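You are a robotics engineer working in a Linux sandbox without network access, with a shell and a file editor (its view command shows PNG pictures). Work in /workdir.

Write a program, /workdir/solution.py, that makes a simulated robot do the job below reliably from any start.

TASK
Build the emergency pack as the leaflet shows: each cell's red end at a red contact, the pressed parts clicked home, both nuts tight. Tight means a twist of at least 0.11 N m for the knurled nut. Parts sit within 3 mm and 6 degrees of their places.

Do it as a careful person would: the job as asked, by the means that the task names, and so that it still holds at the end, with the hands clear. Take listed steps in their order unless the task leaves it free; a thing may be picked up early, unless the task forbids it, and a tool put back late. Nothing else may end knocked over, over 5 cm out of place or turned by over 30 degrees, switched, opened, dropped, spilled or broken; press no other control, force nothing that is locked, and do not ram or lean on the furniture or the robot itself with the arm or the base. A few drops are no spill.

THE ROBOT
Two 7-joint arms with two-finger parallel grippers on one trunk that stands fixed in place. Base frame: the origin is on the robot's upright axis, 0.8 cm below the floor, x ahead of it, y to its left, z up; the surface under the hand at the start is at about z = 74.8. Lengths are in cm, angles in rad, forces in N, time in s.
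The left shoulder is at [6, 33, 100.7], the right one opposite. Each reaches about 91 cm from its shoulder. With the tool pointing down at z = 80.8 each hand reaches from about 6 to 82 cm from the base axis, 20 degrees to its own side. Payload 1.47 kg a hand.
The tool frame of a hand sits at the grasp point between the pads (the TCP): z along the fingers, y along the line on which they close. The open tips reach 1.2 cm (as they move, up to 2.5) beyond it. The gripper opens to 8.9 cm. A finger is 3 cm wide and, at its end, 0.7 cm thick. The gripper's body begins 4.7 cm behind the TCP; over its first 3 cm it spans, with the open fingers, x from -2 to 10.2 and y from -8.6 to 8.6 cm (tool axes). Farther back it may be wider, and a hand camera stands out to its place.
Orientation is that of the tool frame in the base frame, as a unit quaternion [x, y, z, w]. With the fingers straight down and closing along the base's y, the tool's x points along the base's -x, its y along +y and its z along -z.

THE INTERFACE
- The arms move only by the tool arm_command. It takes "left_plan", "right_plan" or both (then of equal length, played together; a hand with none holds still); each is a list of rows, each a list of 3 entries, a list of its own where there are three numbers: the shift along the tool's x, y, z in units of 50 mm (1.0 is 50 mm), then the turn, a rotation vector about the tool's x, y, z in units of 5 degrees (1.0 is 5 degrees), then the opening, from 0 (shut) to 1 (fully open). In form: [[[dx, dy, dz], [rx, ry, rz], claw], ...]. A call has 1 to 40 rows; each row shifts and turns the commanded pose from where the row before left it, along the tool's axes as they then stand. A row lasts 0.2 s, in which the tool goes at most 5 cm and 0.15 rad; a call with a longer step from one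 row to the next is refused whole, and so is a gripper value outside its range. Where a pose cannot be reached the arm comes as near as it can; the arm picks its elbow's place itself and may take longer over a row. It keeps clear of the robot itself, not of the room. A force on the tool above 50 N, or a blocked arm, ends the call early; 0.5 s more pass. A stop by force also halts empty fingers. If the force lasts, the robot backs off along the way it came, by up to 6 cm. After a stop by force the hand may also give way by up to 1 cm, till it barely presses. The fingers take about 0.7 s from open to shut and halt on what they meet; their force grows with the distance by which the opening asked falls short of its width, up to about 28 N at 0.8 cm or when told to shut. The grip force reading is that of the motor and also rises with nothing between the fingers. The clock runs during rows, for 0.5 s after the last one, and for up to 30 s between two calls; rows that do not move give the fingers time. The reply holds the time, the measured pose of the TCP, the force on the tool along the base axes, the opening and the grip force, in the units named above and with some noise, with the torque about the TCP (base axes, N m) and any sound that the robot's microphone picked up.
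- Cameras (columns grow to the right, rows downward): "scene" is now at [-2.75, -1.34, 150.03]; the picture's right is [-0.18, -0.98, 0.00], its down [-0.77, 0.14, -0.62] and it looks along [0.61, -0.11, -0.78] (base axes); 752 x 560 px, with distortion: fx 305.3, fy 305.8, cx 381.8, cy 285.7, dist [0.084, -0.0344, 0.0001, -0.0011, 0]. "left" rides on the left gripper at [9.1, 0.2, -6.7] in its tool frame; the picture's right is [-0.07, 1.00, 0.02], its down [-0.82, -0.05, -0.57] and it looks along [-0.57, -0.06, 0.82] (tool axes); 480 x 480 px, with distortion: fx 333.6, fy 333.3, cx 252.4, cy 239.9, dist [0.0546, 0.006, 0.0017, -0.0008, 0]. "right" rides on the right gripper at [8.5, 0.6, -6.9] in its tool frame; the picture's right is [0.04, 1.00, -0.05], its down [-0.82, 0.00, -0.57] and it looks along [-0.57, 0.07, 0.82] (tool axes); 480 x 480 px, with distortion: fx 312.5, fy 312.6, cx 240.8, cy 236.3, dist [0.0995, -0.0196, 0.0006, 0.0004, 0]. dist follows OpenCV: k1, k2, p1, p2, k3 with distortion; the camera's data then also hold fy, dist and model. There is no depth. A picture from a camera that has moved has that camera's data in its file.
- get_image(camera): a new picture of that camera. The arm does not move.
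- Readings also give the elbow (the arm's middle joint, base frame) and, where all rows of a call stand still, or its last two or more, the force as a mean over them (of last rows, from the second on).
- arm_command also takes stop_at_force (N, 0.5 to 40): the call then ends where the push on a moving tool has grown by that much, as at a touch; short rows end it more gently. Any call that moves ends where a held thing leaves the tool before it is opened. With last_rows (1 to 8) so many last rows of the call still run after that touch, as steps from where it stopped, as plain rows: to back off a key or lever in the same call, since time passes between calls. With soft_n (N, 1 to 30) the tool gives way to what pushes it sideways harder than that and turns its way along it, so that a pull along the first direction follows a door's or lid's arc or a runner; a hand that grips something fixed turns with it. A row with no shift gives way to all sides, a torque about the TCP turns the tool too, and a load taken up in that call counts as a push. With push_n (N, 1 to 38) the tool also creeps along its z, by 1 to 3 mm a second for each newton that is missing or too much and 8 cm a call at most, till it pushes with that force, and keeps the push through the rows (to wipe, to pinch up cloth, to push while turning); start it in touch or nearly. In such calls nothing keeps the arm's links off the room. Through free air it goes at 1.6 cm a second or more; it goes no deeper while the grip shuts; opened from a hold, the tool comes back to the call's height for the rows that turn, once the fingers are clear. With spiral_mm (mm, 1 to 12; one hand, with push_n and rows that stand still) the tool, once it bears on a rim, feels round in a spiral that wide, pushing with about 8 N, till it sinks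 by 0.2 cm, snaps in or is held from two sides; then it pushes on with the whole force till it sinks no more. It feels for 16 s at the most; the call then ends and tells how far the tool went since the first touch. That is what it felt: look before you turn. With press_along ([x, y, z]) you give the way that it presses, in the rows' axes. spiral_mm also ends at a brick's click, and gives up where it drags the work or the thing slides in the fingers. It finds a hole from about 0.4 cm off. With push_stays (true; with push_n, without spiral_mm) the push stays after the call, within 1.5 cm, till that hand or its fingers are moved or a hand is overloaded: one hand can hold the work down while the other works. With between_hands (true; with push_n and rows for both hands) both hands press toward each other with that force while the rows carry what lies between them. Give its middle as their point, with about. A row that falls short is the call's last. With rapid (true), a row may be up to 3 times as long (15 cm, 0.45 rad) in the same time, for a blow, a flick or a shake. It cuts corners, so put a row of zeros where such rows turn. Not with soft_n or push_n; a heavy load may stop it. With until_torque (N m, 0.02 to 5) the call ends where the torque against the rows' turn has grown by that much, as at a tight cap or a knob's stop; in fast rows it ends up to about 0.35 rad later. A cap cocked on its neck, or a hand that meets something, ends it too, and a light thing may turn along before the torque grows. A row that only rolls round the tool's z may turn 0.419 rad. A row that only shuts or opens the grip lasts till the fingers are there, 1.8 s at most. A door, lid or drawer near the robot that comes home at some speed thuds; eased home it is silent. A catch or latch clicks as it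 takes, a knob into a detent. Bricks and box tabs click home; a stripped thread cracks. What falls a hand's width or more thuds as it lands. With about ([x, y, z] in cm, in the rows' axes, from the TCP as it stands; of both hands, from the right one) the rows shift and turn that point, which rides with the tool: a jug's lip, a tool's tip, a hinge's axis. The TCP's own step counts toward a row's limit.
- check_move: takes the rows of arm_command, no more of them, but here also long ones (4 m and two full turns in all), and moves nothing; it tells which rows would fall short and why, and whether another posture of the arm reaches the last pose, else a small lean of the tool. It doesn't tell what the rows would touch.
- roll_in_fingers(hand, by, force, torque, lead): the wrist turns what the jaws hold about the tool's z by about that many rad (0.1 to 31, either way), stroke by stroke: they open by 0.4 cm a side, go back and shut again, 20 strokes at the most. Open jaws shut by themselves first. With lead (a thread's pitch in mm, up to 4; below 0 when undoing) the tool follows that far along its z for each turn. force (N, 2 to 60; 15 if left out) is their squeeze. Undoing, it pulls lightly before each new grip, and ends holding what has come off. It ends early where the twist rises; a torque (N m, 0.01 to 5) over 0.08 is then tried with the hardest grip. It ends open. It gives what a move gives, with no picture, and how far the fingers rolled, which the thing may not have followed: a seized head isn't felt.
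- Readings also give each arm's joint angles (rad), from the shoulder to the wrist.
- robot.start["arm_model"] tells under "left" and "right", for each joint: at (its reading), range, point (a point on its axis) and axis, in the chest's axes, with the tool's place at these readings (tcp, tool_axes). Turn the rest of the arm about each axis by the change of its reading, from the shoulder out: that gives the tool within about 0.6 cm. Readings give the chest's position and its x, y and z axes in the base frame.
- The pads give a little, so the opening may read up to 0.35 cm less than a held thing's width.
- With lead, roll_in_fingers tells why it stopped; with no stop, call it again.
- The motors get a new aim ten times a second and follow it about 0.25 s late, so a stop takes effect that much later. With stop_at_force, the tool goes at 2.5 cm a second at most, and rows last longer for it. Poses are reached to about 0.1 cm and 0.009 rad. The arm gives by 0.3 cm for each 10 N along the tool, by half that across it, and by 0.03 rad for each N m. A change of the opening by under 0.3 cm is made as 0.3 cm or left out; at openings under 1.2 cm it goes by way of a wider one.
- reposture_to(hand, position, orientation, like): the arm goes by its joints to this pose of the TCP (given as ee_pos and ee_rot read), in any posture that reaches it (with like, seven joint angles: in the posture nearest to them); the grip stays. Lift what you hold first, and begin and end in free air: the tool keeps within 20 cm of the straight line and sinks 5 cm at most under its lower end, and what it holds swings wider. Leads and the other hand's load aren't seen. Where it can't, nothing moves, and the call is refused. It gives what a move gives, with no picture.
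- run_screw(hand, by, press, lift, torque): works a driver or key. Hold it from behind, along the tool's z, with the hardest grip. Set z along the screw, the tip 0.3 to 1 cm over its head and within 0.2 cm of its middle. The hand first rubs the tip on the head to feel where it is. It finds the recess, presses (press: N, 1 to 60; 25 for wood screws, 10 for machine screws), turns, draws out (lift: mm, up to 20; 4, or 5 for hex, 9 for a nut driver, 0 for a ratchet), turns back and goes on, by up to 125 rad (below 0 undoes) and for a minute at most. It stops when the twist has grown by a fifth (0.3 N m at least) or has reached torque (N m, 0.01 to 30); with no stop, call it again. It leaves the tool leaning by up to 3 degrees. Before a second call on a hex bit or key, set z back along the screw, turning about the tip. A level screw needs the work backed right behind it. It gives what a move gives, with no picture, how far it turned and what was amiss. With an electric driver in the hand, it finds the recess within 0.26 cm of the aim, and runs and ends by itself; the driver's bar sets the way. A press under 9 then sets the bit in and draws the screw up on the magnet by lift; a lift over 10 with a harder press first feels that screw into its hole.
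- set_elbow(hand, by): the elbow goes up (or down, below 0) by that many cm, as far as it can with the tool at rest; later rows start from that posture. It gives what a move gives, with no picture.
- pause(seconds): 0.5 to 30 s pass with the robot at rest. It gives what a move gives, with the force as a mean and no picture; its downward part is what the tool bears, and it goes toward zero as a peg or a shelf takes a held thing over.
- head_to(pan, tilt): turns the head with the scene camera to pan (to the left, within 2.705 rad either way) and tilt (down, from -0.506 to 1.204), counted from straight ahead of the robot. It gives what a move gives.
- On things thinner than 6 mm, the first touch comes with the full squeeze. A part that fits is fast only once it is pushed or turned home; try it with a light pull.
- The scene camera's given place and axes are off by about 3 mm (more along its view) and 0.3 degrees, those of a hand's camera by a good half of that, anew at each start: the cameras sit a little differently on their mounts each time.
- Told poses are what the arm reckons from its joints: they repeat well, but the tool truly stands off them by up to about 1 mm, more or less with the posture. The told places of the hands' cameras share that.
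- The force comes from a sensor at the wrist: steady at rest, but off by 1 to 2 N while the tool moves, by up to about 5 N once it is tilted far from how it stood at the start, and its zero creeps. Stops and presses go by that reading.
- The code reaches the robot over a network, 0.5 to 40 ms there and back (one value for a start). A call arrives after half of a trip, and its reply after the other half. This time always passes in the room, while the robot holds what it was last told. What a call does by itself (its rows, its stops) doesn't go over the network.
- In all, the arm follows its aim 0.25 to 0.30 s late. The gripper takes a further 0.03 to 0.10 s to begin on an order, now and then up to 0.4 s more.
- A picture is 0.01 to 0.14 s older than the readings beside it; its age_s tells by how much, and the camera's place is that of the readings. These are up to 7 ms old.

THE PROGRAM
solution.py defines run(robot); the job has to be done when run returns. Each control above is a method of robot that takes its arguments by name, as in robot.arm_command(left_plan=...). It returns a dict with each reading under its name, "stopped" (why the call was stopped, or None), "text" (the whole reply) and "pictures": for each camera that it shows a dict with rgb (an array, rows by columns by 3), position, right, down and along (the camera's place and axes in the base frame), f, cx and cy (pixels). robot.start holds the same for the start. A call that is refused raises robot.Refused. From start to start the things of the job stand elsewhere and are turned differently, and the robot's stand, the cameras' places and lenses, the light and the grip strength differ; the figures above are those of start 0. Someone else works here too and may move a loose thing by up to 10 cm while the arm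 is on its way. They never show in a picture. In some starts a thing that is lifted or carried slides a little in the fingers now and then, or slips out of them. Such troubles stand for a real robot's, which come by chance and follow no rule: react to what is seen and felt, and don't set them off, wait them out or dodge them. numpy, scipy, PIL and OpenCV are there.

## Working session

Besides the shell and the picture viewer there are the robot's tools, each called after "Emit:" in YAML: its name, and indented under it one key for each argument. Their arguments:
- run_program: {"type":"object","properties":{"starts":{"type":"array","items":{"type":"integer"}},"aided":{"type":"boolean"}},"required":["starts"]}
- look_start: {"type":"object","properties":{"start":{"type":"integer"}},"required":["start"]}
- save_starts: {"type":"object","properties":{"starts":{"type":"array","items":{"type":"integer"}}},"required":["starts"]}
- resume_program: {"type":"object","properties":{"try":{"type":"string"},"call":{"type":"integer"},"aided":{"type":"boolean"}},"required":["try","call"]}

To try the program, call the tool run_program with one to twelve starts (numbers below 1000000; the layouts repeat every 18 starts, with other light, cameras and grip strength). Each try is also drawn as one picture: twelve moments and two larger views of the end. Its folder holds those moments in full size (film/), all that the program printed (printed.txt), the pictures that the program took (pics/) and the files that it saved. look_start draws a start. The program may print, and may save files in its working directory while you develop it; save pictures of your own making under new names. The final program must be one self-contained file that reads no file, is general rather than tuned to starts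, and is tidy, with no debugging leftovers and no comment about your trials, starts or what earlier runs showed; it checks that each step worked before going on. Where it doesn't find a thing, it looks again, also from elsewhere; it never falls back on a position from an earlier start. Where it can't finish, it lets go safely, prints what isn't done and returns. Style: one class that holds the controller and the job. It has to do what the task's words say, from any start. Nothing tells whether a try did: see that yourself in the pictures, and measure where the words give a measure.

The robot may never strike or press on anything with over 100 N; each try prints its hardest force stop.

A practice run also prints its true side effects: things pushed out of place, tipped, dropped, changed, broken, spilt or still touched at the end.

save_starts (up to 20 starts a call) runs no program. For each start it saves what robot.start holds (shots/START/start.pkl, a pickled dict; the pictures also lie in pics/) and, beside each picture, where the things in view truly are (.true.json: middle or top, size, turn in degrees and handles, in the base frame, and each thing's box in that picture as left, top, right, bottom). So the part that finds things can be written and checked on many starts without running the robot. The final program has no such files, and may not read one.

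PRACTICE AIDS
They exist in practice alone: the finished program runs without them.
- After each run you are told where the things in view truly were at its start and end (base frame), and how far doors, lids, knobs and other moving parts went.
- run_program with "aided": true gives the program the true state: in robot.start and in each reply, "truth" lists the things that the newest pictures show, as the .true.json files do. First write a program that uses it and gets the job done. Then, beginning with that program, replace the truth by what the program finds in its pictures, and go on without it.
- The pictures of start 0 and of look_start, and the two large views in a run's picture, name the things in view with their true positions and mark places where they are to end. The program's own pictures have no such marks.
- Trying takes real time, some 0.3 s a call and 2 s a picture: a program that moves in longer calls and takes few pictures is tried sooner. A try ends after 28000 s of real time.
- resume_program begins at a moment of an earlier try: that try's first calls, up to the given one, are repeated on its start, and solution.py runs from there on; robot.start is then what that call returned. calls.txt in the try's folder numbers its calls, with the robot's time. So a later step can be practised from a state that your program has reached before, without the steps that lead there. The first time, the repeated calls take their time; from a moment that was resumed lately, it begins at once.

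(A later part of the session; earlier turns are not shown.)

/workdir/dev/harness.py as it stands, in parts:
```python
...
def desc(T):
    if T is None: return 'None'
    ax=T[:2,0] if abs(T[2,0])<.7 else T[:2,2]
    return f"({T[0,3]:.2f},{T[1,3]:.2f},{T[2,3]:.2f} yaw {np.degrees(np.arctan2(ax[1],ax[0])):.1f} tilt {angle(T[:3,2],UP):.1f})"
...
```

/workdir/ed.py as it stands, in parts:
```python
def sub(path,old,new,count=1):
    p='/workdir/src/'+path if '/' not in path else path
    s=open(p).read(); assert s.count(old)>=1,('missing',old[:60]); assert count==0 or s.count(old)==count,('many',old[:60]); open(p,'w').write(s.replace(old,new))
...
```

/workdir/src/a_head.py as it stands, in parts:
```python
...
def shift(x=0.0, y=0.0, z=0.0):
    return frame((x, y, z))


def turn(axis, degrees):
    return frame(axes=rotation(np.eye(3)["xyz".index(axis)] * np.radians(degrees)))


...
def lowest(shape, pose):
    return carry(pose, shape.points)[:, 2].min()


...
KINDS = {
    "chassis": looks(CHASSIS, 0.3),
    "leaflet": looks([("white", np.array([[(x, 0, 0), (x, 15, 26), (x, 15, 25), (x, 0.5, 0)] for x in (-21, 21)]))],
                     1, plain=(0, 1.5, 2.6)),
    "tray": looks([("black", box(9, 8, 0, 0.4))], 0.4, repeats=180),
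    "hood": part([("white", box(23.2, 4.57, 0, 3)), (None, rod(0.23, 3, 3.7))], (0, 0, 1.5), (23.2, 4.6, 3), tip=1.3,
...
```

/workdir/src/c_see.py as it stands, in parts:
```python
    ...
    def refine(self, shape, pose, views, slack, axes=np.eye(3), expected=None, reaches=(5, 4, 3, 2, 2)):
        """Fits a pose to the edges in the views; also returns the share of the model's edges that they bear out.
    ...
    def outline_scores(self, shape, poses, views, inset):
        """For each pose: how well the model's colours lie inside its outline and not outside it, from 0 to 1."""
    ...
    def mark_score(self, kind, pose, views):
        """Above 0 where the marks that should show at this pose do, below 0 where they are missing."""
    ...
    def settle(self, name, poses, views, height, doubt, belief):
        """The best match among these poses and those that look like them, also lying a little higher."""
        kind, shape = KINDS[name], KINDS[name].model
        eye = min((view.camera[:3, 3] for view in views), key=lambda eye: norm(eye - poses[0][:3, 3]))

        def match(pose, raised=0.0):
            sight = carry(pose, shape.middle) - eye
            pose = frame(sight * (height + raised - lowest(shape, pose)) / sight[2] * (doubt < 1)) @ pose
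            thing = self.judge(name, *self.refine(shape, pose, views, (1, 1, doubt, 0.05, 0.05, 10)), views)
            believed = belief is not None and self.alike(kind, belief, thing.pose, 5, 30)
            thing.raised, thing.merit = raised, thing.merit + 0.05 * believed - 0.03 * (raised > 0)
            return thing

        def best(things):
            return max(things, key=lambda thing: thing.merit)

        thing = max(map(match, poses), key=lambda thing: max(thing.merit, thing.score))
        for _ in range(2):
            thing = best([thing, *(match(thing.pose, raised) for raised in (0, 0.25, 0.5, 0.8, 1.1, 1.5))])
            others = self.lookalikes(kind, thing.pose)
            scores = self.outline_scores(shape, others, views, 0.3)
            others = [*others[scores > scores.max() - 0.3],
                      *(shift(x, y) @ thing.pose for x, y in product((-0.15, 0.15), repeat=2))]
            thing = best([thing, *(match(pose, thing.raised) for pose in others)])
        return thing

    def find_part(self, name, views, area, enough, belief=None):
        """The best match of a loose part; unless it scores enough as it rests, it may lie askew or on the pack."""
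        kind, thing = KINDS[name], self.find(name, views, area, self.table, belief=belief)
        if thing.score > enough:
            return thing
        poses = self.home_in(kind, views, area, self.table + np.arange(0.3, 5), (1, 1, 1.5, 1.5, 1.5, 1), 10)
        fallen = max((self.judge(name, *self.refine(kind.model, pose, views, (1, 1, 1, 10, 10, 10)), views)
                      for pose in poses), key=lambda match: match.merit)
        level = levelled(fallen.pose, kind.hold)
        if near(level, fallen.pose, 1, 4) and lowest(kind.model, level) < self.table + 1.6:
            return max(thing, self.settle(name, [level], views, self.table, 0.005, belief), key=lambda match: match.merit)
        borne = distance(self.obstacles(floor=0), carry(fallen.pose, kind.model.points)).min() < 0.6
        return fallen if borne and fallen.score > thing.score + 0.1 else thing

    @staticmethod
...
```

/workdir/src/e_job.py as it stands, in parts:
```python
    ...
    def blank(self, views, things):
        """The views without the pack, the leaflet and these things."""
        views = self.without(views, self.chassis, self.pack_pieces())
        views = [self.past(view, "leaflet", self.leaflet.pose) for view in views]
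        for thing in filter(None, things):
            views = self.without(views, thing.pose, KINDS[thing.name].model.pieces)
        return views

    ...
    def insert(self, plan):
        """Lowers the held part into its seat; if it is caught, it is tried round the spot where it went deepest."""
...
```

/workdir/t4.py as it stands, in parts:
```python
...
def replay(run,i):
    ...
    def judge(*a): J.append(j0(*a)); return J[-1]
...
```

```bash
cd /workdir && cat t25.py && cat t4b.py && cat dv.py && cat dev/harness.py && cat ed.py && ls
```

```text
# overlay of replayed inspections: RUN:i ...
from t4 import *
ims=[]
for a in sys.argv[1:]:
    run,i=a.split(':'); b,Vs,th,m,lead=replay(run,int(i)); M=KINDS[th.name].model; Vb=b.blank(Vs,[t for t in b.loose if t is not th])
    print(a,desc(th.pose),m and round(m.score,2),[(round(b.outline_scores(M,th.pose[None],[V],.22)[0],2),round(b.refine(M,th.pose,[V],(.001,)*6)[1],2)) for V in Vb])
    sc=min(3,9/M.length) if M.length<20 else .625
    for V in Vb:
        ims.append(overlay(b,V,[(M,th.pose)],sc,300 if M.length<20 else None)); c=COLOURS.index(M.pieces[0][0]); W=Record(**{**vars(V),'image':np.dstack([V.colours[...,c]*1.5+40*V.free]*3).astype(np.float32)}); ims.append(overlay(b,W,[(M,th.pose)],sc,300 if M.length<20 else None))
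mont(ims,4,'/workdir/v/a.png',1)
# inspection replay, only weak cases
from t4 import *
import dv
if __name__=='__main__':
  for run in sys.argv[1:]:
    S=shots(run); out=[]; sc=[]
    if int(run[:3])<24:
        for x in S: x['state']['offsets']={h:np.zeros(3) for h in HANDS}
    for i in pairs(run):
        b,Vs,th,m,lead=replay(run,i)
        if m is None: out.append(f'{i}{th.name[:3]}:LOST{lead:.2f}'); continue
        sc.append(m.score)
        if m.score<.72 or lead<.1: out.append(f'{i}{th.name[:3]}{m.score:.2f}+{lead:.2f}t{angle(th.pose[:3,2],UP):.0f}')
    print(run,'n',len(sc),'mean %.2f'%np.mean(sc),' '.join(out).replace('0.','.'),flush=True)
import pickle,sys,time,glob,json,numpy as np
exec(''.join(open(f).read() for f in sorted(glob.glob('/workdir/src/[a-z]_*.py'))))
from mont import mont
np.set_printoptions(suppress=True,precision=2,linewidth=170)
TN={'chassis':'pack chassis','board':'charger board','fuse':'plug-in fuse','cell':'battery cell','hood':'long hood','button':'test button','cover':'end cover','nut':'knurled nut'}
NT={v:k for k,v in TN.items()}
def builder(s): return PackBuilder(Record(start=pickle.load(open(f'/workdir/shots/{s}/start.pkl','rb'))))
def desc(T):
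    ax=T[:2,0] if abs(T[2,0])<.7 else T[:2,2]
    return f"({T[0,3]:.2f},{T[1,3]:.2f},{T[2,3]:.2f} yaw {np.degrees(np.arctan2(ax[1],ax[0])):.1f} tilt {angle(T[:3,2],UP):.0f})"
def overlay(b,V,items,sc=2,crop=None):
    im=cv2.resize((255*(V.image[:,:,::-1]/255)**0.75).astype(np.uint8),None,fx=sc,fy=sc,interpolation=cv2.INTER_CUBIC)
    for shape,pose in items:
        eye=carry(inv(pose),V.camera[:3,3]); a,c=(((eye-shape.points)*n).sum(1)>0 for n in shape.normals)
        i=np.flatnonzero(((a!=c)|(a&shape.sharp))&V.free[b.pixels(V,carry(pose,shape.points))]); i=i[~hidden(shape.body,shape.points[i],eye)]
        for u in b.project(V,carry(pose,shape.points[i])): cv2.circle(im,tuple(np.round(((u+.5)*sc-.5)*16).astype(int)),12,(0,255,255),-1,cv2.LINE_AA,4)
    if crop:
        u=b.project(V,carry(items[0][1],items[0][0].points.mean(0)))*sc; im=cv2.getRectSubPix(im,(crop,crop),(float(int(u[0])),float(int(u[1]))))
    return im
_cache={}
def shots(run):
    if run not in _cache:
        _cache.clear(); out=[]; f=open(f'/workdir/runs/{run}/shots.pkls','rb')
        try:
            while True: out.append(pickle.load(f))
        except (EOFError,pickle.UnpicklingError): pass
        _cache[run]=out
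    return _cache[run]
def revive(x):
    b=PackBuilder.__new__(PackBuilder); vars(b).update(pickle.loads(pickle.dumps(x['state']))); b.random=np.random.default_rng(0); b.overviews=1; b.failed=[]; b.offsets=getattr(b,'offsets',{h:np.zeros(3) for h in HANDS})
    for t in b.loose: t.close_looks=0
    return b
def getview(x): return revive(x).make_view(x['hand'],x['pic'])
def show(run,idx,cols=4,sc=1,name='a',crop=(0,480,0,480)):
    ims=[]
    for i in idx:
        x=shots(run)[i]; im=(255*(x['pic']['rgb'][crop[0]:crop[1],crop[2]:crop[3],::-1]/255)**.8).astype(np.uint8).copy(); cv2.putText(im,f"{i} {x['what']}",(3,12),0,0.4,(0,255,255),1); ims.append(im)
    mont(ims,cols,f'/workdir/v/{name}.png',sc)


# ======== development harness ========
import pickle, time, os
np.set_printoptions(suppress=True, precision=2, linewidth=200)
TN={'chassis':'pack chassis','board':'charger board','fuse':'plug-in fuse','cell':'battery cell','hood':'long hood','button':'test button','cover':'end cover','nut':'knurled nut'}
def desc(T):
    if T is None: return 'None'
    ax=T[:2,0] if abs(T[2,0])<.7 else T[:2,2]
    return f"({T[0,3]:.2f},{T[1,3]:.2f},{T[2,3]:.2f} yaw {np.degrees(np.arctan2(ax[1],ax[0])):.1f} tilt {angle(T[:3,2],UP):.1f})"
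class Dev(PackBuilder):
    def __init__(s,robot):
        s.f=open('log.txt','w'); s.shots=open('shots.pkls','wb'); s.n=0; s.calls=0; s.truth=[]; s.what='survey'; s.t0=time.time(); s.worst=(99,)
        super().__init__(robot)
    def log(s,*a): print(f"{s.calls}/{s.n} t{s.readings.get('t',0):.0f}",*a,file=s.f,flush=True)
    def state(s): return dict(offsets=s.offsets,table=s.table,chassis=s.chassis,leaflet=s.leaflet,tray=s.tray,loose=s.loose,mounted=s.mounted,arms=s.arms,readings={k:v for k,v in s.readings.items() if k not in('pictures','truth')})
    def look(s,hand):
        r=s.robot.get_image(camera=hand); s.calls+=1; s.truth=r.get('truth') or []
        pickle.dump(dict(n=s.n,call=s.calls,what=s.what,hand=hand,pic=r['pictures'][hand],truth=s.truth,state=s.state()),s.shots); s.shots.flush(); s.n+=1
        return s.make_view(hand,r['pictures'][hand])
    def true(s,name,pose):
        ts=[t for t in s.truth if t['name']==TN.get(name,name)]
        if not ts: return 'no truth'
        Q=carry(pose,KINDS[name].model.points); P=(Q.max(0)+Q.min(0))/2; t=min(ts,key=lambda t:norm(t['centre']-P))
        return f"err {np.r_[(P-t['centre'])[:2],Q[:,2].min()-t['foot_top_z'][0]]} tyaw {t['yaw']} ttilt {t['tilt']}"
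    def order(s,hand,aim,control,/,**k):
        s.calls+=1
        try: return super().order(hand,aim,control,**k)
        except s.robot.Refused as e: s.calls-=1; aim=None; s.readings['text']=''; s.log('   | REFUSED',str(e)[:60],bool(s.arms[hand].load),s.joints(hand),np.array(k.get('like',[]))); raise
        finally:
            r=s.readings; extra=[l for l in r['text'].split('\n') if l and not l.startswith(('left_','right_','chest','head pan','t:','left joints','right joints','truth')) and 'changed by as much' not in l]
            if extra: s.log('   |',' / '.join(extra)[:300],s.force(hand),'w',s.opening(hand),'z %.2f'%s.pose(hand)[2,3])
            if s.leaflet is not None:
                q=s.joints(hand); e=carry(inv(s.chassis),r[hand+'_elbow'])
                if abs(q[2])>.6 or e[0]>47: s.log('   elbow',hand,q,e)
            if aim is not None and not r['stopped'] and s.what!='press' and not near(aim,s.pose(hand),.2,1.5): s.log('   OFF',hand,desc(inv(aim)@s.pose(hand)),s.joints(hand))
    def find_parts(s,views):
        super().find_parts(views); s.log('parts',' '.join(f"{t.name[:5]}{t.score:.2f}{t.pose[:2,3].round()}" for t in s.loose)); pickle.dump(s.state(),open(f'world{s.overviews}.pkl','wb'))
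    def align_hands(s):
        s.what='table'; super().align_hands(); s.log('table %.2f'%s.table,[round(t['foot_top_z'][0]-.6,2) for t in s.truth if t['name']=='pack chassis'],s.offsets['left'])
    def overview(s): s.what='survey'; return super().overview()
    def refine(s,*a,**k): s.last=super().refine(*a,**k); return s.last
    def judge(s,*a): r=super().judge(*a); s.judged=getattr(s,'judged',[])+[r]; return r
    def sight_pack(s,hand,*a,**k):
        old=s.chassis; r=super().sight_pack(hand,*a,**k)
        s.log('  pack',hand,'moved',desc(inv(old)@s.last[0]),'sup %.2f'%s.last[1]); return r
    def inspect(s,plan):
        s.what='inspect '+plan.thing.name; old=plan.thing.pose; s.judged=[]
        try: super().inspect(plan)
        finally: s.log(' inspect',plan.thing.name,plan.hand,desc(plan.thing.pose),'d %.1f'%norm((old-plan.thing.pose)[:3,3]),'sc',np.array([j.score for j in s.judged if j.pose is plan.thing.pose][:1] or [-max([j.score for j in s.judged],default=0)]),s.true(plan.thing.name,plan.thing.pose))
    def take(s,plan):
        s.what='take'; T=plan.source@plan.grip; g=plan.grip
        try: super().take(plan)
        finally: s.log(' take',plan.hand,'mount' if plan.seat is not None else f'move {np.array(plan.way)} roll {plan.roll} to {desc(plan.goal)}','gape',plan.gape,'w %.2f/%.2f'%(s.opening(plan.hand),plan.width),'g',s.readings[plan.hand+'_finger_force'],'off',(inv(g)@plan.grip)[:3,3],s.joints(plan.hand)[3:])
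    def in_hand(s,plan,view,expected):
        r=super().in_hand(plan,view,expected); P=inv(view.tool)@s.last[0]; h=KINDS[plan.thing.name].hold
        s.log('  held',plan.thing.name,'first' if s.what=='take' else 'second',carry(P,h)-carry(expected,h),np.degrees(rotation_vector(P[:3,:3]@expected[:3,:3].T)).round(1),'sup %.2f'%s.last[1],s.true(plan.thing.name,view.tool@inv(plan.grip))); s.what='seat '+plan.thing.name; return r
    def insert(s,plan):
        s.home=s.chassis@plan.seat@plan.grip; s.felt=[]
        try: super().insert(plan)
        finally: s.log('  insert',plan.thing.name,np.array(s.felt)); s.log('  spot',(inv(s.home)@s.arms[plan.hand].aim)[:2,3],(inv(s.home)@s.pose(plan.hand))[:2,3],s.force(plan.hand)@s.home[:3,:3],plan.hand,'%.0f'%plan.grip[0,0]); s.home=None
    def feel(s,hand,aim,*a,**k):
        r=super().feel(hand,aim,*a,**k)
        if getattr(s,'home',None) is not None: s.felt.append(s.pose(hand)[2,3]-s.home[2,3])
        elif r: s.log('   touch %.2f above aim'%(s.pose(hand)[2,3]-aim[2,3]),s.force(hand))
        return r
    def glide(s,hand,*a,**k):
        super().glide(hand,*a,**k)
        if s.what=='press': s.trace.append((s.force(hand),s.pose(hand)[2,3]))
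    def press(s,hand,home,most):
        s.what='press'; s.trace=[(s.force(hand),s.pose(hand)[2,3])]; c=s.clicks
        try: super().press(hand,home,most)
        finally: s.what='check'; s.log('  press','click' if s.clicks>c else 'NOCLICK','peak',max((f for f,_ in s.trace),key=lambda f:f[2]),'z',np.array([z-home[2,3] for _,z in s.trace[-4:]]),'end',s.trace[-1][0],'n',len(s.trace))
    def refine_widely(s,*a): s.last=super().refine_widely(*a); return s.last
    def seen_seated(s,plan):
        s.what='check '+plan.thing.name
        try: return super().seen_seated(plan)
        finally: s.log(' seat',plan.thing.name,desc(inv(s.chassis@plan.seat)@s.last[0]),'sup %.2f'%s.last[1],s.true(plan.thing.name,s.chassis@plan.seat))
    def bring_home(s,thing,seat):
        try: super().bring_home(thing,seat)
        except RuntimeError as e: s.log('TROUBLE',thing.name,e); raise
def run(robot):
    b=Dev(robot); b.build(); b.log('end',len(b.mounted),'real %.0f'%(time.time()-b.t0))
def sub(path,old,new,count=1):
    p='/workdir/src/'+path if '/' not in path else path
    s=open(p).read(); assert s.count(old)>=1,('missing',old[:60]); assert count==0 or s.count(old)==count,('many',old[:60]); open(p,'w').write(s.replace(old,new))
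def between(path,a,b,new):
    p='/workdir/src/'+path if '/' not in path else path
    s=open(p).read(); i=s.index(a); j=s.index(b,i+1) if b else len(s); open(p,'w').write(s[:i]+new+s[j:])
__pycache__
c1.py
c2.py
cam.py
dev
dv.py
ed.py
fing.py
g1.py
g2.py
g3.py
meas.py
mk.sh
mont.py
pics
pr.sh
runs
shots
sm.py
solution.py
src
src_017
src_020
src_021
src_023
src_024
st.py
start0
t1.py
t10.py
t11.py
t12.py
t13.py
t14.py
t15.py
t1b.py
t2.py
t20.py
t21.py
t22.py
t23.py
t24.py
t25.py
t3.py
t4.py
t4b.py
t5.py
t6.py
t7.py
t8.py
t9.py
tools_truth.py
v
vis.py
x.py
```

```bash
cd /workdir && awk 'length > 120 {print FILENAME": "FNR": "length}' src/*.py; ls runs 2>/dev/null | tail -5
```

```text
src/a_head.py: 251: 126
src/a_head.py: 256: 128
src/b_move.py: 15: 122
src/b_move.py: 91: 121
src/b_move.py: 166: 122
src/b_move.py: 194: 127
src/c_see.py: 13: 127
src/c_see.py: 37: 122
src/c_see.py: 41: 121
src/c_see.py: 319: 122
src/d_plan.py: 29: 125
src/d_plan.py: 110: 122
src/d_plan.py: 126: 122
src/e_job.py: 93: 126
src/e_job.py: 220: 127
024_start71
024_start72
024_start73
024_start74
024_start75
```

```bash
cd /workdir && export OMP_NUM_THREADS=1 && cat t4.py && grep -n "hood" runs/024_start65/log.txt | cut -c1-200 && python3 t25.py 024_start65:85
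```

```text
# replay inspections
from dv import *
def truth_of(x,name,pose):
    ts=[t for t in x['truth'] if t['name']==TN.get(name,name)]
    if not ts: return None,None
    Q=carry(pose,KINDS[name].model.points); P=(Q.max(0)+Q.min(0))/2; t=min(ts,key=lambda t:norm(t['centre']-P))
    return t,np.r_[(P-t['centre'])[:2],Q[:,2].min()-t['foot_top_z'][0]]
def replay(run,i):
    S=shots(run); x=S[i]; name=x['what'][8:]; b=revive(x); Vs=[getview(y) for y in S[i-1:i+1] if y['what']==x['what'] and x['call']-y['call']<4]
    th=min([t for t in b.loose if t.name==name],key=lambda t:norm((t.pose-b.arms[x['hand']].aim)[:2,3]))
    b.set_fingers=lambda *a:0; b.two_views=lambda *a:Vs; J=[]; j0=b.judge
    def judge(*a): J.append(j0(*a)); return J[-1]
    b.judge=judge
    try: b.inspect(Record(thing=th,source=np.eye(4),grip=np.eye(4),hand=x['hand'],width=1,gape=1))
    except RuntimeError: return b,Vs,th,None,max([j.score for j in J],default=0)
    m=[j for j in J if j.pose is th.pose][-1]
    return b,Vs,th,m,m.merit-max([j.merit for j in J if not b.alike(KINDS[name],th.pose,j.pose,1,20)],default=0)
def pairs(run):
    S=shots(run); return [i for i,x in enumerate(S) if x['what'].startswith('inspect') and not (i+1<len(S) and S[i+1]['what']==x['what'] and S[i+1]['call']-x['call']<4)]
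if __name__=='__main__':
  for run in sys.argv[1:]:
    ok=[]
    for i in pairs(run):
        t0=time.time(); b,Vs,th,m,lead=replay(run,i); t,e=truth_of(shots(run)[i],th.name,th.pose)
        if m is None: ok.append(f'{i}{th.name[:3]}:LOST{lead:.2f}'); continue
        rp=(KINDS[th.name].repeats if abs(th.pose[2,2])>.5 else 360) or 1; ax=th.pose[:2,0] if abs(th.pose[2,0])<.7 else th.pose[:2,2]
        if t is None or abs(e).max()>.15 or abs((np.degrees(np.arctan2(ax[1],ax[0]))-t['yaw']+rp/2)%rp-rp/2)>2 or (abs(angle(th.pose[:3,2],UP)-t['tilt'])>2 and th.name!='cell') or lead<.1: print(run,i,th.name,desc(th.pose),'sc %.2f lead %.2f'%(m.score,lead),e,t and (t['yaw'],t['tilt']),'%.1fs'%(time.time()-t0))
        else: ok.append(f'{th.name[:3]}{m.score:.2f}+{lead:.1f}')
    print(run,' '.join(ok).replace('0.','.'))
4:42/10 t98 parts hood0.86[72. 10.] cover0.91[ 61. -21.] cover0.93[ 62. -36.] board0.88[71. 28.] cell0.85[67. 34.] cell0.79[51. 47.] mains0.94[ 92. -19.] fuse0.90[ 71. -18.] butto0.96[49. 31.] lamp 0.
42:226/38 t436 parts hood0.84[72. 10.] cover0.93[ 61. -21.] cover0.95[ 62. -36.] cell0.63[47.  3.] mains0.95[ 92. -19.] butto0.94[49. 31.] lamp 0.94[61. 27.] nut0.90[ 74. -12.] nut0.74[ 77. -29.]
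87:426/69 t776  inspect hood left (72.28,9.54,73.31 yaw 97.0 tilt 0.1) d 0.0 sc [0.97] no truth
89:430/70 t784   held hood first [ 0.07 -0.01  0.07] [-0.   0.2  0.1] sup 0.90 no truth
91:431/70 t786 TROUBLE hood it slipped out of the fingers
92:458/76 t823 parts hood0.63[72. 10.] cover0.93[ 62. -36.] cover0.90[ 61. -21.] butto0.96[49. 31.] nut0.91[ 74. -12.] nut0.72[ 77. -29.]
93:464/78 t840  inspect hood left (71.49,18.52,72.59 yaw 95.0 tilt 9.8) d 8.8 sc [0.61] no truth
94:472/80 t855  inspect hood left (71.49,10.92,72.54 yaw 94.5 tilt 7.2) d 7.6 sc [0.62] no truth
95:478/82 t864  inspect hood left (71.58,9.78,73.60 yaw 94.7 tilt 0.4) d 1.6 sc [0.72] no truth
96:483/84 t871  inspect hood left (71.77,7.26,73.32 yaw 94.5 tilt 0.2) d 2.5 sc [0.66] no truth
97:488/86 t876  inspect hood left (71.58,9.81,73.31 yaw 94.5 tilt 0.1) d 2.6 sc [0.66] no truth
98:493/88 t882  inspect hood left (71.58,9.81,73.31 yaw 94.5 tilt 0.1) d 0.0 sc [-0.65] no truth
100:497/89 t890   held hood first [-0.1   0.03 -0.1 ] [-0.  -0.5 -0.1] sup 0.54 no truth
102:509/91 t904   held hood second [-0.03  0.01 -0.03] [-0.  -0.2  0. ] sup 0.55 no truth
103:511/91 t913   insert hood [0.01]
107:526/92 t933  seat hood (0.03,-0.01,-0.01 yaw 0.4 tilt 0.2) sup 0.89 no truth
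024_start65:85 (72.00,4.43,73.32 yaw 94.5 tilt 0) 0.62 [(np.float64(0.52), np.float64(0.78)), (np.float64(0.52), np.float64(0.69))]
```

View /workdir/v/a.png

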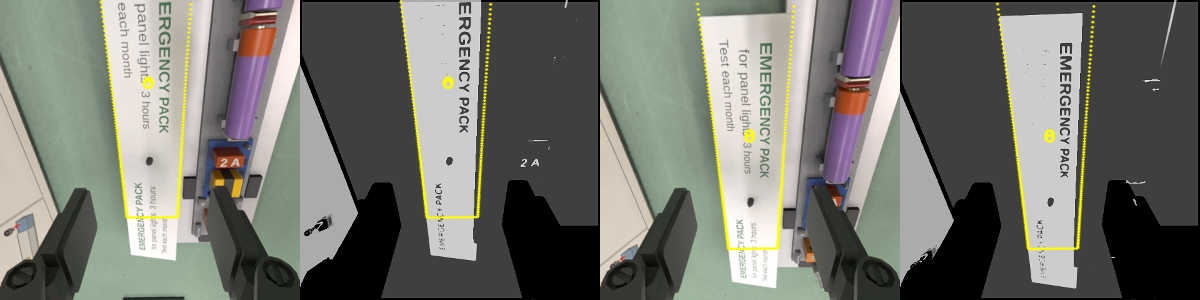

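```bash
cd /workdir && export OMP_NUM_THREADS=1 && cat > t26.py <<'E'
from t4 import *
run='024_start65'
T=shift(71.58,9.81,73.31)@turn('z',94.5)
for i in (77,79,81,83,85,87):
    b,Vs,th,m,lead=replay(run,i); K=KINDS['hood']; Vb=b.blank(Vs,[t for t in b.loose if t is not th])
    xs=np.arange(-8,8.1,1); P=np.array([T@shift(x) for x in xs])
    print(i,desc(th.pose),m and (round(m.score,2),round(m.merit,2)))
    j=b.judge('hood',*b.refine(K.model,T,Vb,(1,1,.005,.05,.05,10)),Vb); print('  true',desc(j.pose),round(j.score,2),round(j.merit,2))
    print('  outl',b.outline_scores(K.model,P,Vb,.3)); print('  mark',np.array([b.mark_score(K,p,Vb) for p in P]))
E
python3 t26.py
```

```text
77 (71.56,9.72,73.54 yaw 94.5 tilt 0) (np.float64(0.69), np.float64(0.92))
  true (71.58,9.72,73.32 yaw 94.5 tilt 0) 0.56 0.78
  outl [0.41 0.4  0.42 0.39 0.41 0.39 0.4  0.49 0.51 0.38 0.35 0.37 0.36 0.36 0.34 0.34 0.32]
  mark [-0.37 -0.22 -0.38 -0.63 -0.2  -0.5  -0.85 -0.41  0.87 -0.87 -0.87 -0.15  0.05 -0.87  0.09 -0.47 -0.28]
79 (71.39,11.90,72.34 yaw 94.5 tilt 11) (np.float64(0.6), np.float64(0.49))
  true (71.54,9.83,73.30 yaw 94.2 tilt 0) 0.62 0.66
  outl [0.   0.   0.   0.   0.   0.   0.61 0.61 0.67 0.61 0.52 0.57 0.56 0.53 0.5  0.35 0.31]
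  mark [ 0.    0.    0.    0.    0.    0.    0.    0.    0.    0.    0.    0.11  0.24 -0.71  0.36  0.01  0.04]
81 (71.56,9.97,73.59 yaw 94.7 tilt 0) (np.float64(0.71), np.float64(0.92))
  true (71.59,9.84,73.31 yaw 94.6 tilt 0) 0.53 0.73
  outl [0.   0.   0.   0.   0.36 0.36 0.52 0.53 0.62 0.52 0.39 0.38 0.33 0.33 0.37 0.29 0.23]
  mark [ 0.    0.    0.    0.    0.    0.    0.    0.    0.77 -0.75 -0.77 -0.14  0.15 -0.87 -0.11 -0.26 -0.42]
83 (71.77,7.26,73.32 yaw 94.5 tilt 0) (np.float64(0.66), np.float64(0.64))
  true (71.57,9.86,73.32 yaw 94.5 tilt 0) 0.66 0.88
  outl [0.51 0.53 0.52 0.53 0.54 0.53 0.53 0.54 0.57 0.56 0.47 0.4  0.39 0.42 0.4  0.36 0.3 ]
  mark [-0.77 -0.45 -0.06 -0.8  -0.35 -0.17 -0.85 -0.76  0.87 -0.85 -0.82 -0.04  0.19 -0.64  0.15  0.08  0.16]
85 (72.00,4.43,73.32 yaw 94.5 tilt 0) (np.float64(0.62), np.float64(0.57))
  true (71.58,9.81,73.32 yaw 94.5 tilt 0) 0.66 0.88
  outl [0.51 0.53 0.53 0.54 0.52 0.5  0.5  0.51 0.57 0.52 0.45 0.4  0.42 0.42 0.43 0.4  0.35]
  mark [-0.68 -0.46 -0.05 -0.71 -0.14 -0.07 -0.83 -0.83  0.87 -0.78 -0.87 -0.04  0.1  -0.6  -0.02 -0.08  0.01]
87 (71.50,10.36,73.29 yaw -85.5 tilt 0) (np.float64(0.64), np.float64(0.9))
  true (71.54,9.86,73.32 yaw 94.5 tilt 0) 0.62 0.83
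  outl [0.46 0.47 0.47 0.47 0.46 0.42 0.43 0.46 0.5  0.52 0.45 0.41 0.46 0.45 0.46 0.43 0.38]
  mark [-0.43 -0.35  0.07 -0.79 -0.13 -0.19 -0.83 -0.8   0.87 -0.55 -0.87 -0.29  0.03 -0.6  -0.2  -0.15 -0.05]
```

```bash
cd /workdir && export OMP_NUM_THREADS=1 && rm -rf src_025 && cp -r src src_025 && ls runs | tr '\n' ' ' && (python3 t4b.py $(ls runs | grep -E '^(021|022)') > /tmp/old_a.txt 2>&1 &) ; python3 t4b.py $(ls runs | grep -E '^024' | head -9) > /tmp/old_b.txt 2>&1; sleep 1; cat /tmp/old_b.txt
```

```text
002_start1 003_start1 005_start1 006_start1 007_start0 007_start1 007_start10 007_start11 007_start2 007_start3 007_start4 007_start5 007_start6 007_start7 007_start8 007_start9 008_start5 009_start7 010_start7 011_start25 011_start7 012_start25 013_start25 014_start7 015_start7 016_start1 016_start11 016_start12 016_start2 017_start36 017_start39 017_start40 017_start41 017_start42 017_start44 017_start45 017_start46 017_start47 017_start49 017_start50 017_start51 018_start40 019_start40 020_start19 020_start20 020_start21 020_start23 020_start25 020_start30 020_start34 020_start35 020_start39 020_start40 020_start41 020_start51 021_start0 021_start10 021_start11 021_start13 021_start14 021_start15 021_start16 021_start2 021_start4 021_start6 021_start8 021_start9 022_start15 023_start52 023_start53 023_start54 023_start55 023_start56 023_start57 023_start58 023_start59 023_start60 023_start61 023_start62 023_start63 024_start64 024_start65 024_start66 024_start67 024_start68 024_start69 024_start70 024_start71 024_start72 024_start73 024_start74 024_start75 024_start64 n 22 mean 0.86 21fus.96+.05t90 83nut.64+.26t0 91nut.69+.07t90 93nut.65+.10t90
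024_start65 n 29 mean 0.89 77hoo.69+.27t0 79hoo.60+-.14t11 87hoo.64+.36t0 116cov.93+.05t180 118cov.98+.09t90
numpy/_core/fromnumeric.py:3860: RuntimeWarning: Mean of empty slice.
  return _methods._mean(a, axis=axis, dtype=dtype,
numpy/_core/_methods.py:144: RuntimeWarning: invalid value encountered in scalar divide
  ret = ret.dtype.type(ret / rcount)
024_start66 n 0 mean nan 
024_start67 n 18 mean 0.92 25cel.75+.10t0 31cel.73+.10t0
024_start68 n 16 mean 0.92 
024_start69 n 24 mean 0.88 29cel.68+.24t0 34cel.70+.25t0 37cel.87+.04t9 57cel.90+.01t31
024_start70 n 19 mean 0.91 
024_start71 n 0 mean nan 
024_start72 n 14 mean 0.89 81nut.67+.30t0
```

```bash
cd /workdir && export OMP_NUM_THREADS=1 && while pgrep -f t4b.py >/dev/null; do sleep 3; done; cat /tmp/old_a.txt
```

```text
021_start0 n 17 mean 0.88 29fus.95+.05t90 41cel.71+.32t0
021_start10 n 12 mean 0.89 43fus.97+.05t90
021_start11 n 39 mean 0.88 31fus.96+.01t90 53fus.91+.03t110 81cel.60+.36t0 89cel.66+.42t0 179nut.65+.07t90
021_start13 n 36 mean 0.88 43fus.90+.02t180 45fus.85+-.02t65 53fus.82+-.04t90 83cel:LOST.41 97cel.62+.04t0 109cel:LOST.53
021_start14 n 9 mean 0.90 21boa:LOST.46 29boa.63+.15t0
021_start15 n 31 mean 0.88 36cel.66+.20t0 158nut:LOST.49 166nut:LOST.49 174nut:LOST.47 182nut.59+.05t109 196nut:LOST.49 204nut.69+.31t68 206nut.66+.14t90
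021_start16 n 54 mean 0.87 49cel.65+.19t13 51cel.72+-.03t0 53cel.61+.17t23 63cel:LOST.56 97lam.72+.05t90 101lam.76+.08t90 105lam.76+.03t90 109lam.75+.04t90 113lam.77+.05t90 117lam.76+.07t90 121lam.76+.05t90 125lam.74+.03t90 129lam.74+.01t90 133lam.77+.05t90 163but.90+.01t92
021_start2 n 14 mean 0.86 35fus.69+-.03t35 39fus.74+-.04t48 43fus.69+-.11t49
021_start4 n 39 mean 0.91 60cel.70+.26t0 121cov.87+.05t180 129cov.88+.03t86 131cov.91+.00t90 133cov.79+.04t90 135cov.84+.07t180
021_start6 n 49 mean 0.85 50cel.66+.10t28 52cel:LOST.48 60cel:LOST.51 110mai.74+.09t90 114mai.76+.07t90 158hoo.79+.01t11 170hoo.74+-.06t0 172hoo.74+.07t0 174hoo.79+-.03t0 176hoo.79+.04t0 178hoo.68+.09t0 184hoo.74+-.06t0 186hoo.66+.07t13 190hoo.74+-.05t0
021_start8 n 33 mean 0.89 26fus.94+.04t90 115but.94+.00t2 168nut.72+.19t180
021_start9 n 75 mean 0.90 
Traceback (most recent call last):
  File "/workdir/t4b.py", line 6, in <module>
    S=shots(run); out=[]; sc=[]
  File "/workdir/dv.py", line 23, in shots
    _cache.clear(); out=[]; f=open(f'/workdir/runs/{run}/shots.pkls','rb')
                              ~~~~^^^^^^^^^^^^^^^^^^^^^^^^^^^^^^^^^^^^^^^^
FileNotFoundError: [Errno 2] No such file or directory: '/workdir/runs/022_start15/shots.pkls'
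```

```bash
cd /workdir && export OMP_NUM_THREADS=1 && cat > /tmp/e.py <<'E'
import sys; sys.path.insert(0,'/workdir')
from ed import *
sub('c_see.py','''            thing = best([thing, *(match(pose, thing.raised) for pose in others)])
''','''            if name == "hood":    # its long sides match as well when it is slid along them
                others.append(best(self.judge(name, thing.pose @ shift(x), 0, views) for x in np.arange(-9, 9, 0.25)).pose)
            thing = best([thing, *(match(pose, thing.raised) for pose in others)])
''')
sub('c_see.py','''        return fallen if borne and fallen.score > thing.score + 0.1 else thing
''','''        sunk = lowest(kind.model, fallen.pose) < self.table - 0.5
        return fallen if borne and not sunk and fallen.score > thing.score + 0.1 else thing
''')
E
python3 /tmp/e.py; (python3 t4b.py $(ls runs | grep -E '^(021)') > /tmp/new_a.txt 2>&1 &) ; python3 t4b.py 024_start6{4,5,7,8,9} 024_start7{0,2} 2>&1; timeout 300 bash -c 'while pgrep -f t4b.py >/dev/null; do sleep 3; done'; diff /tmp/old_a.txt /tmp/new_a.txt | grep '^>'
```

```text
024_start64 n 22 mean 0.86 21fus.96+.05t90 83nut.64+.26t0 91nut.69+.07t90 93nut.65+.10t90
024_start65 n 28 mean 0.90 77hoo.69+.36t0 79hoo:LOST.60 87hoo.64+.36t0 116cov.93+.05t180 118cov.98+.09t90
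024_start67 n 18 mean 0.92 25cel.75+.10t0 31cel.73+.10t0
024_start68 n 16 mean 0.92 
024_start69 n 24 mean 0.88 29cel.68+.24t0 34cel.70+.25t0 37cel.87+.04t9 57cel.90+.01t31
024_start70 n 19 mean 0.91 
024_start72 n 14 mean 0.89 81nut.67+.30t0
> 021_start2 n 14 mean 0.85 35fus.59+.03t0 39fus.74+-.04t48 43fus.69+-.11t49
> 021_start6 n 49 mean 0.85 50cel.66+.10t28 52cel:LOST.48 60cel:LOST.51 110mai.74+.09t90 114mai.76+.07t90 158hoo.79+.01t11 170hoo.77+-.04t0 174hoo.83+-.12t15 176hoo.78+-.06t12 178hoo.71+.02t0 184hoo.82+-.12t17 186hoo.66+.07t13 190hoo.81+-.17t13 198hoo.88+.08t0 202hoo.86+.03t0 212hoo.83+.03t0 220hoo.82+.02t0
```

```bash
cd /workdir && export OMP_NUM_THREADS=1 && grep -n "hood" runs/021_start6/log.txt | cut -c1-170 | head -40; python3 t25.py 021_start6:170 021_start6:184 021_start6:202 024_start65:79
```

```text
4:42/10 t64 parts hood0.92[75. 14.] cover0.97[52. -9.] cover0.86[75. -4.] board0.84[46. 23.] cell0.84[67. 31.] cell0.71[75. 50.] mains0.93[85. 40.] fuse0.95[61. 53.] butt
32:174/33 t255 parts hood0.97[75. 14.] cover0.97[52. -9.] cover0.93[75. -4.] cell0.82[67. 31.] cell0.72[76. 50.] mains0.95[85. 40.] butto0.95[ 48. -27.] lamp 0.92[47. -1.
47:259/49 t375 parts hood0.94[75. 14.] cover0.97[52. -9.] cover0.89[75. -4.] cell0.70[64. -1.] mains0.94[85. 40.] butto0.94[ 48. -27.] lamp 0.91[47. -1.] nut0.90[ 71. -18
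51:307/59 t453 parts hood0.90[75. 14.] cover0.94[52. -9.] cover0.91[75. -4.] cell0.73[64. -1.] mains0.85[85. 40.] butto0.95[ 48. -27.] lamp 0.90[47. -1.] nut0.85[ 73. -24
54:339/67 t506 parts hood0.95[75. 14.] cover0.97[52. -9.] cover0.89[75. -4.] cell0.73[64. -1.] mains0.90[85. 40.] butto0.96[ 48. -27.] lamp 0.88[47. -1.] nut0.86[ 73. -24
72:443/85 t663 parts hood0.90[75. 14.] cover0.95[52. -9.] cover0.91[75. -4.] mains0.85[55. 14.] butto0.95[ 48. -27.] lamp 0.93[47. -1.] nut0.87[ 73. -24.] nut0.89[ 71. -1
84:536/99 t813 parts hood0.94[75. 14.] cover0.96[52. -9.] cover0.87[75. -4.] mains0.74[57. 20.] butto0.95[ 48. -27.] lamp 0.92[48. -1.] nut0.91[ 71. -18.] nut0.86[ 73. -2
118:725/133 t1089  inspect hood left (75.59,14.19,74.87 yaw 94.1 tilt 0.0) d 0.1 sc [0.93] err [-0.01 -0.01  0.06] tyaw -86.0 ttilt 0
121:744/135 t1120  inspect hood left (44.28,3.82,74.86 yaw -120.0 tilt 0.0) d 0.1 sc [0.96] err [-0.02  0.02  0.06] tyaw -120.0 ttilt 0
123:748/136 t1126   held hood first [ 0.02 -0.01  0.02] [-0.  -0.2 -0.1] sup 0.89 err [-0.06 -0.09  0.04] tyaw -120.0 ttilt 0
124:757/137 t1138 DROP hood [(array([ 1.74, -8.81,  1.14]), 162)]
125:757/137 t1138 TROUBLE hood dropped on purpose
126:784/143 t1173 parts hood0.92[54.  2.] cover0.96[ 49. -10.] cover0.90[75. -4.] butto0.96[ 48. -27.] nut0.89[ 71. -18.] nut0.83[ 73. -24.]
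127:790/145 t1190  inspect hood left (55.19,-0.94,75.69 yaw 97.3 tilt 0.0) d 3.5 sc [0.74] err [ 0.69 -3.54  1.49] tyaw -83.0 ttilt 162
128:795/147 t1196  inspect hood left (54.75,2.57,75.72 yaw 97.2 tilt 0.3) d 3.5 sc [0.82] err [ 0.25 -0.02  1.47] tyaw -83.0 ttilt 162
129:800/149 t1201  inspect hood left (54.89,5.05,76.03 yaw 97.2 tilt 10.2) d 2.5 sc [0.79] err [0.13 2.42 1.36] tyaw -83.0 ttilt 162
130:805/151 t1206  inspect hood left (54.92,1.44,75.70 yaw 97.2 tilt 0.1) d 3.6 sc [0.88] err [ 0.42 -1.16  1.47] tyaw -83.0 ttilt 162
131:812/153 t1213  inspect hood left (55.11,3.30,75.99 yaw 97.2 tilt 10.0) d 1.9 sc [0.83] err [0.35 0.67 1.33] tyaw -83.0 ttilt 162
132:817/155 t1218  inspect hood left (55.13,-0.24,75.68 yaw 97.3 tilt 0.0) d 3.5 sc [0.79] err [ 0.63 -2.84  1.48] tyaw -83.0 ttilt 162
133:822/157 t1224  inspect hood left (54.75,2.64,75.70 yaw 97.3 tilt 0.1) d 2.9 sc [0.81] err [0.25 0.04 1.48] tyaw -83.0 ttilt 162
134:827/159 t1229  inspect hood left (55.23,3.23,75.57 yaw 97.2 tilt 16.3) d 0.8 sc [0.78] err [0.31 0.59 0.64] tyaw -83.0 ttilt 162
136:831/159 t1237 TROUBLE hood the fingers did not close on it
137:837/161 t1243  inspect hood left (55.41,0.04,75.69 yaw 97.3 tilt 0.1) d 3.2 sc [0.8] err [ 0.51 -2.56  1.48] tyaw -83.0 ttilt 162
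138:842/163 t1249  inspect hood left (54.78,2.60,76.02 yaw 97.3 tilt 6.7) d 2.7 sc [0.77] err [0.05 0.02 1.52] tyaw -83.0 ttilt 162
139:847/165 t1254  inspect hood left (55.23,5.28,76.06 yaw 97.4 tilt 11.0) d 2.7 sc [0.8] err [0.05 2.64 1.38] tyaw -83.0 ttilt 162
140:852/167 t1259  inspect hood left (55.23,1.91,75.67 yaw 97.3 tilt 0.0) d 3.4 sc [0.8] err [ 0.33 -0.69  1.46] tyaw -83.0 ttilt 162
141:857/169 t1264  inspect hood left (55.46,3.38,76.01 yaw 97.3 tilt 10.1) d 1.5 sc [0.85] err [0.3  0.74 1.4 ] tyaw -83.0 ttilt 162
143:861/169 t1273 TROUBLE hood the fingers did not close on it
144:870/171 t1285  inspect hood left (55.29,2.52,75.38 yaw -82.7 tilt 0.0) d 1.1 sc [0.75] err [ 0.19 -0.08  1.17] tyaw -83.0 ttilt 162
146:874/171 t1293 TROUBLE hood the fingers did not close on it
147:880/173 t1299  inspect hood left (55.25,2.87,75.68 yaw -82.6 tilt 0.0) d 0.5 sc [0.75] err [0.15 0.26 1.48] tyaw -83.0 ttilt 162
149:884/173 t1308 TROUBLE hood the fingers did not close on it
150:896/175 t1325  inspect hood right (55.20,2.65,75.98 yaw 97.2 tilt 0.0) d 0.4 sc [0.79] err [0.2  0.05 1.77] tyaw -83.0 ttilt 162
152:900/175 t1334 TROUBLE hood the fingers did not close on it
153:906/177 t1340  inspect hood right (55.65,-1.69,75.98 yaw 97.0 tilt 0.0) d 4.4 sc [0.79] err [ 0.75 -4.29  1.78] tyaw -83.0 ttilt 162
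154:913/179 t1348  inspect hood right (56.14,-5.83,75.98 yaw 96.9 tilt 0.0) d 4.2 sc [0.62] err [ 1.24 -8.43  1.77] tyaw -83.0 ttilt 162
155:920/181 t1354  inspect hood right (56.05,-0.38,76.33 yaw 96.9 tilt 12.6) d 5.5 sc [0.65] err [ 0.82 -2.99  1.44] tyaw -83.0 ttilt 162
156:925/183 t1359  inspect hood right (55.29,1.45,75.99 yaw 96.9 tilt 0.1) d 2.0 sc [0.74] err [ 0.39 -1.15  1.77] tyaw -83.0 ttilt 162
157:930/185 t1364  inspect hood right (55.78,-2.72,75.98 yaw 96.9 tilt 0.0) d 4.2 sc [0.73] err [ 0.88 -5.32  1.78] tyaw -83.0 ttilt 162
158:937/187 t1371  inspect hood right (56.24,-6.62,75.98 yaw 97.0 tilt 0.1) d 3.9 sc [0.59] err [ 1.34 -9.22  1.77] tyaw -83.0 ttilt 162
021_start6:170 (55.36,2.70,75.71 yaw 97.4 tilt 0) 0.77 [(np.float64(0.95), np.float64(0.51)), (np.float64(0.83), np.float64(0.77))]
021_start6:184 (54.56,3.13,75.43 yaw 96.9 tilt 17) 0.85 [(np.float64(0.91), np.float64(0.69)), (np.float64(1.0), np.float64(0.79))]
021_start6:202 (55.06,3.46,75.68 yaw -83.1 tilt 0) 0.87 [(np.float64(0.96), np.float64(0.71)), (np.float64(0.95), np.float64(0.84))]
024_start65:79 (71.49,18.52,72.59 yaw 95.0 tilt 10) None [(np.float64(0.24), np.float64(0.1)), (np.float64(0.07), np.float64(0.05))]
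```

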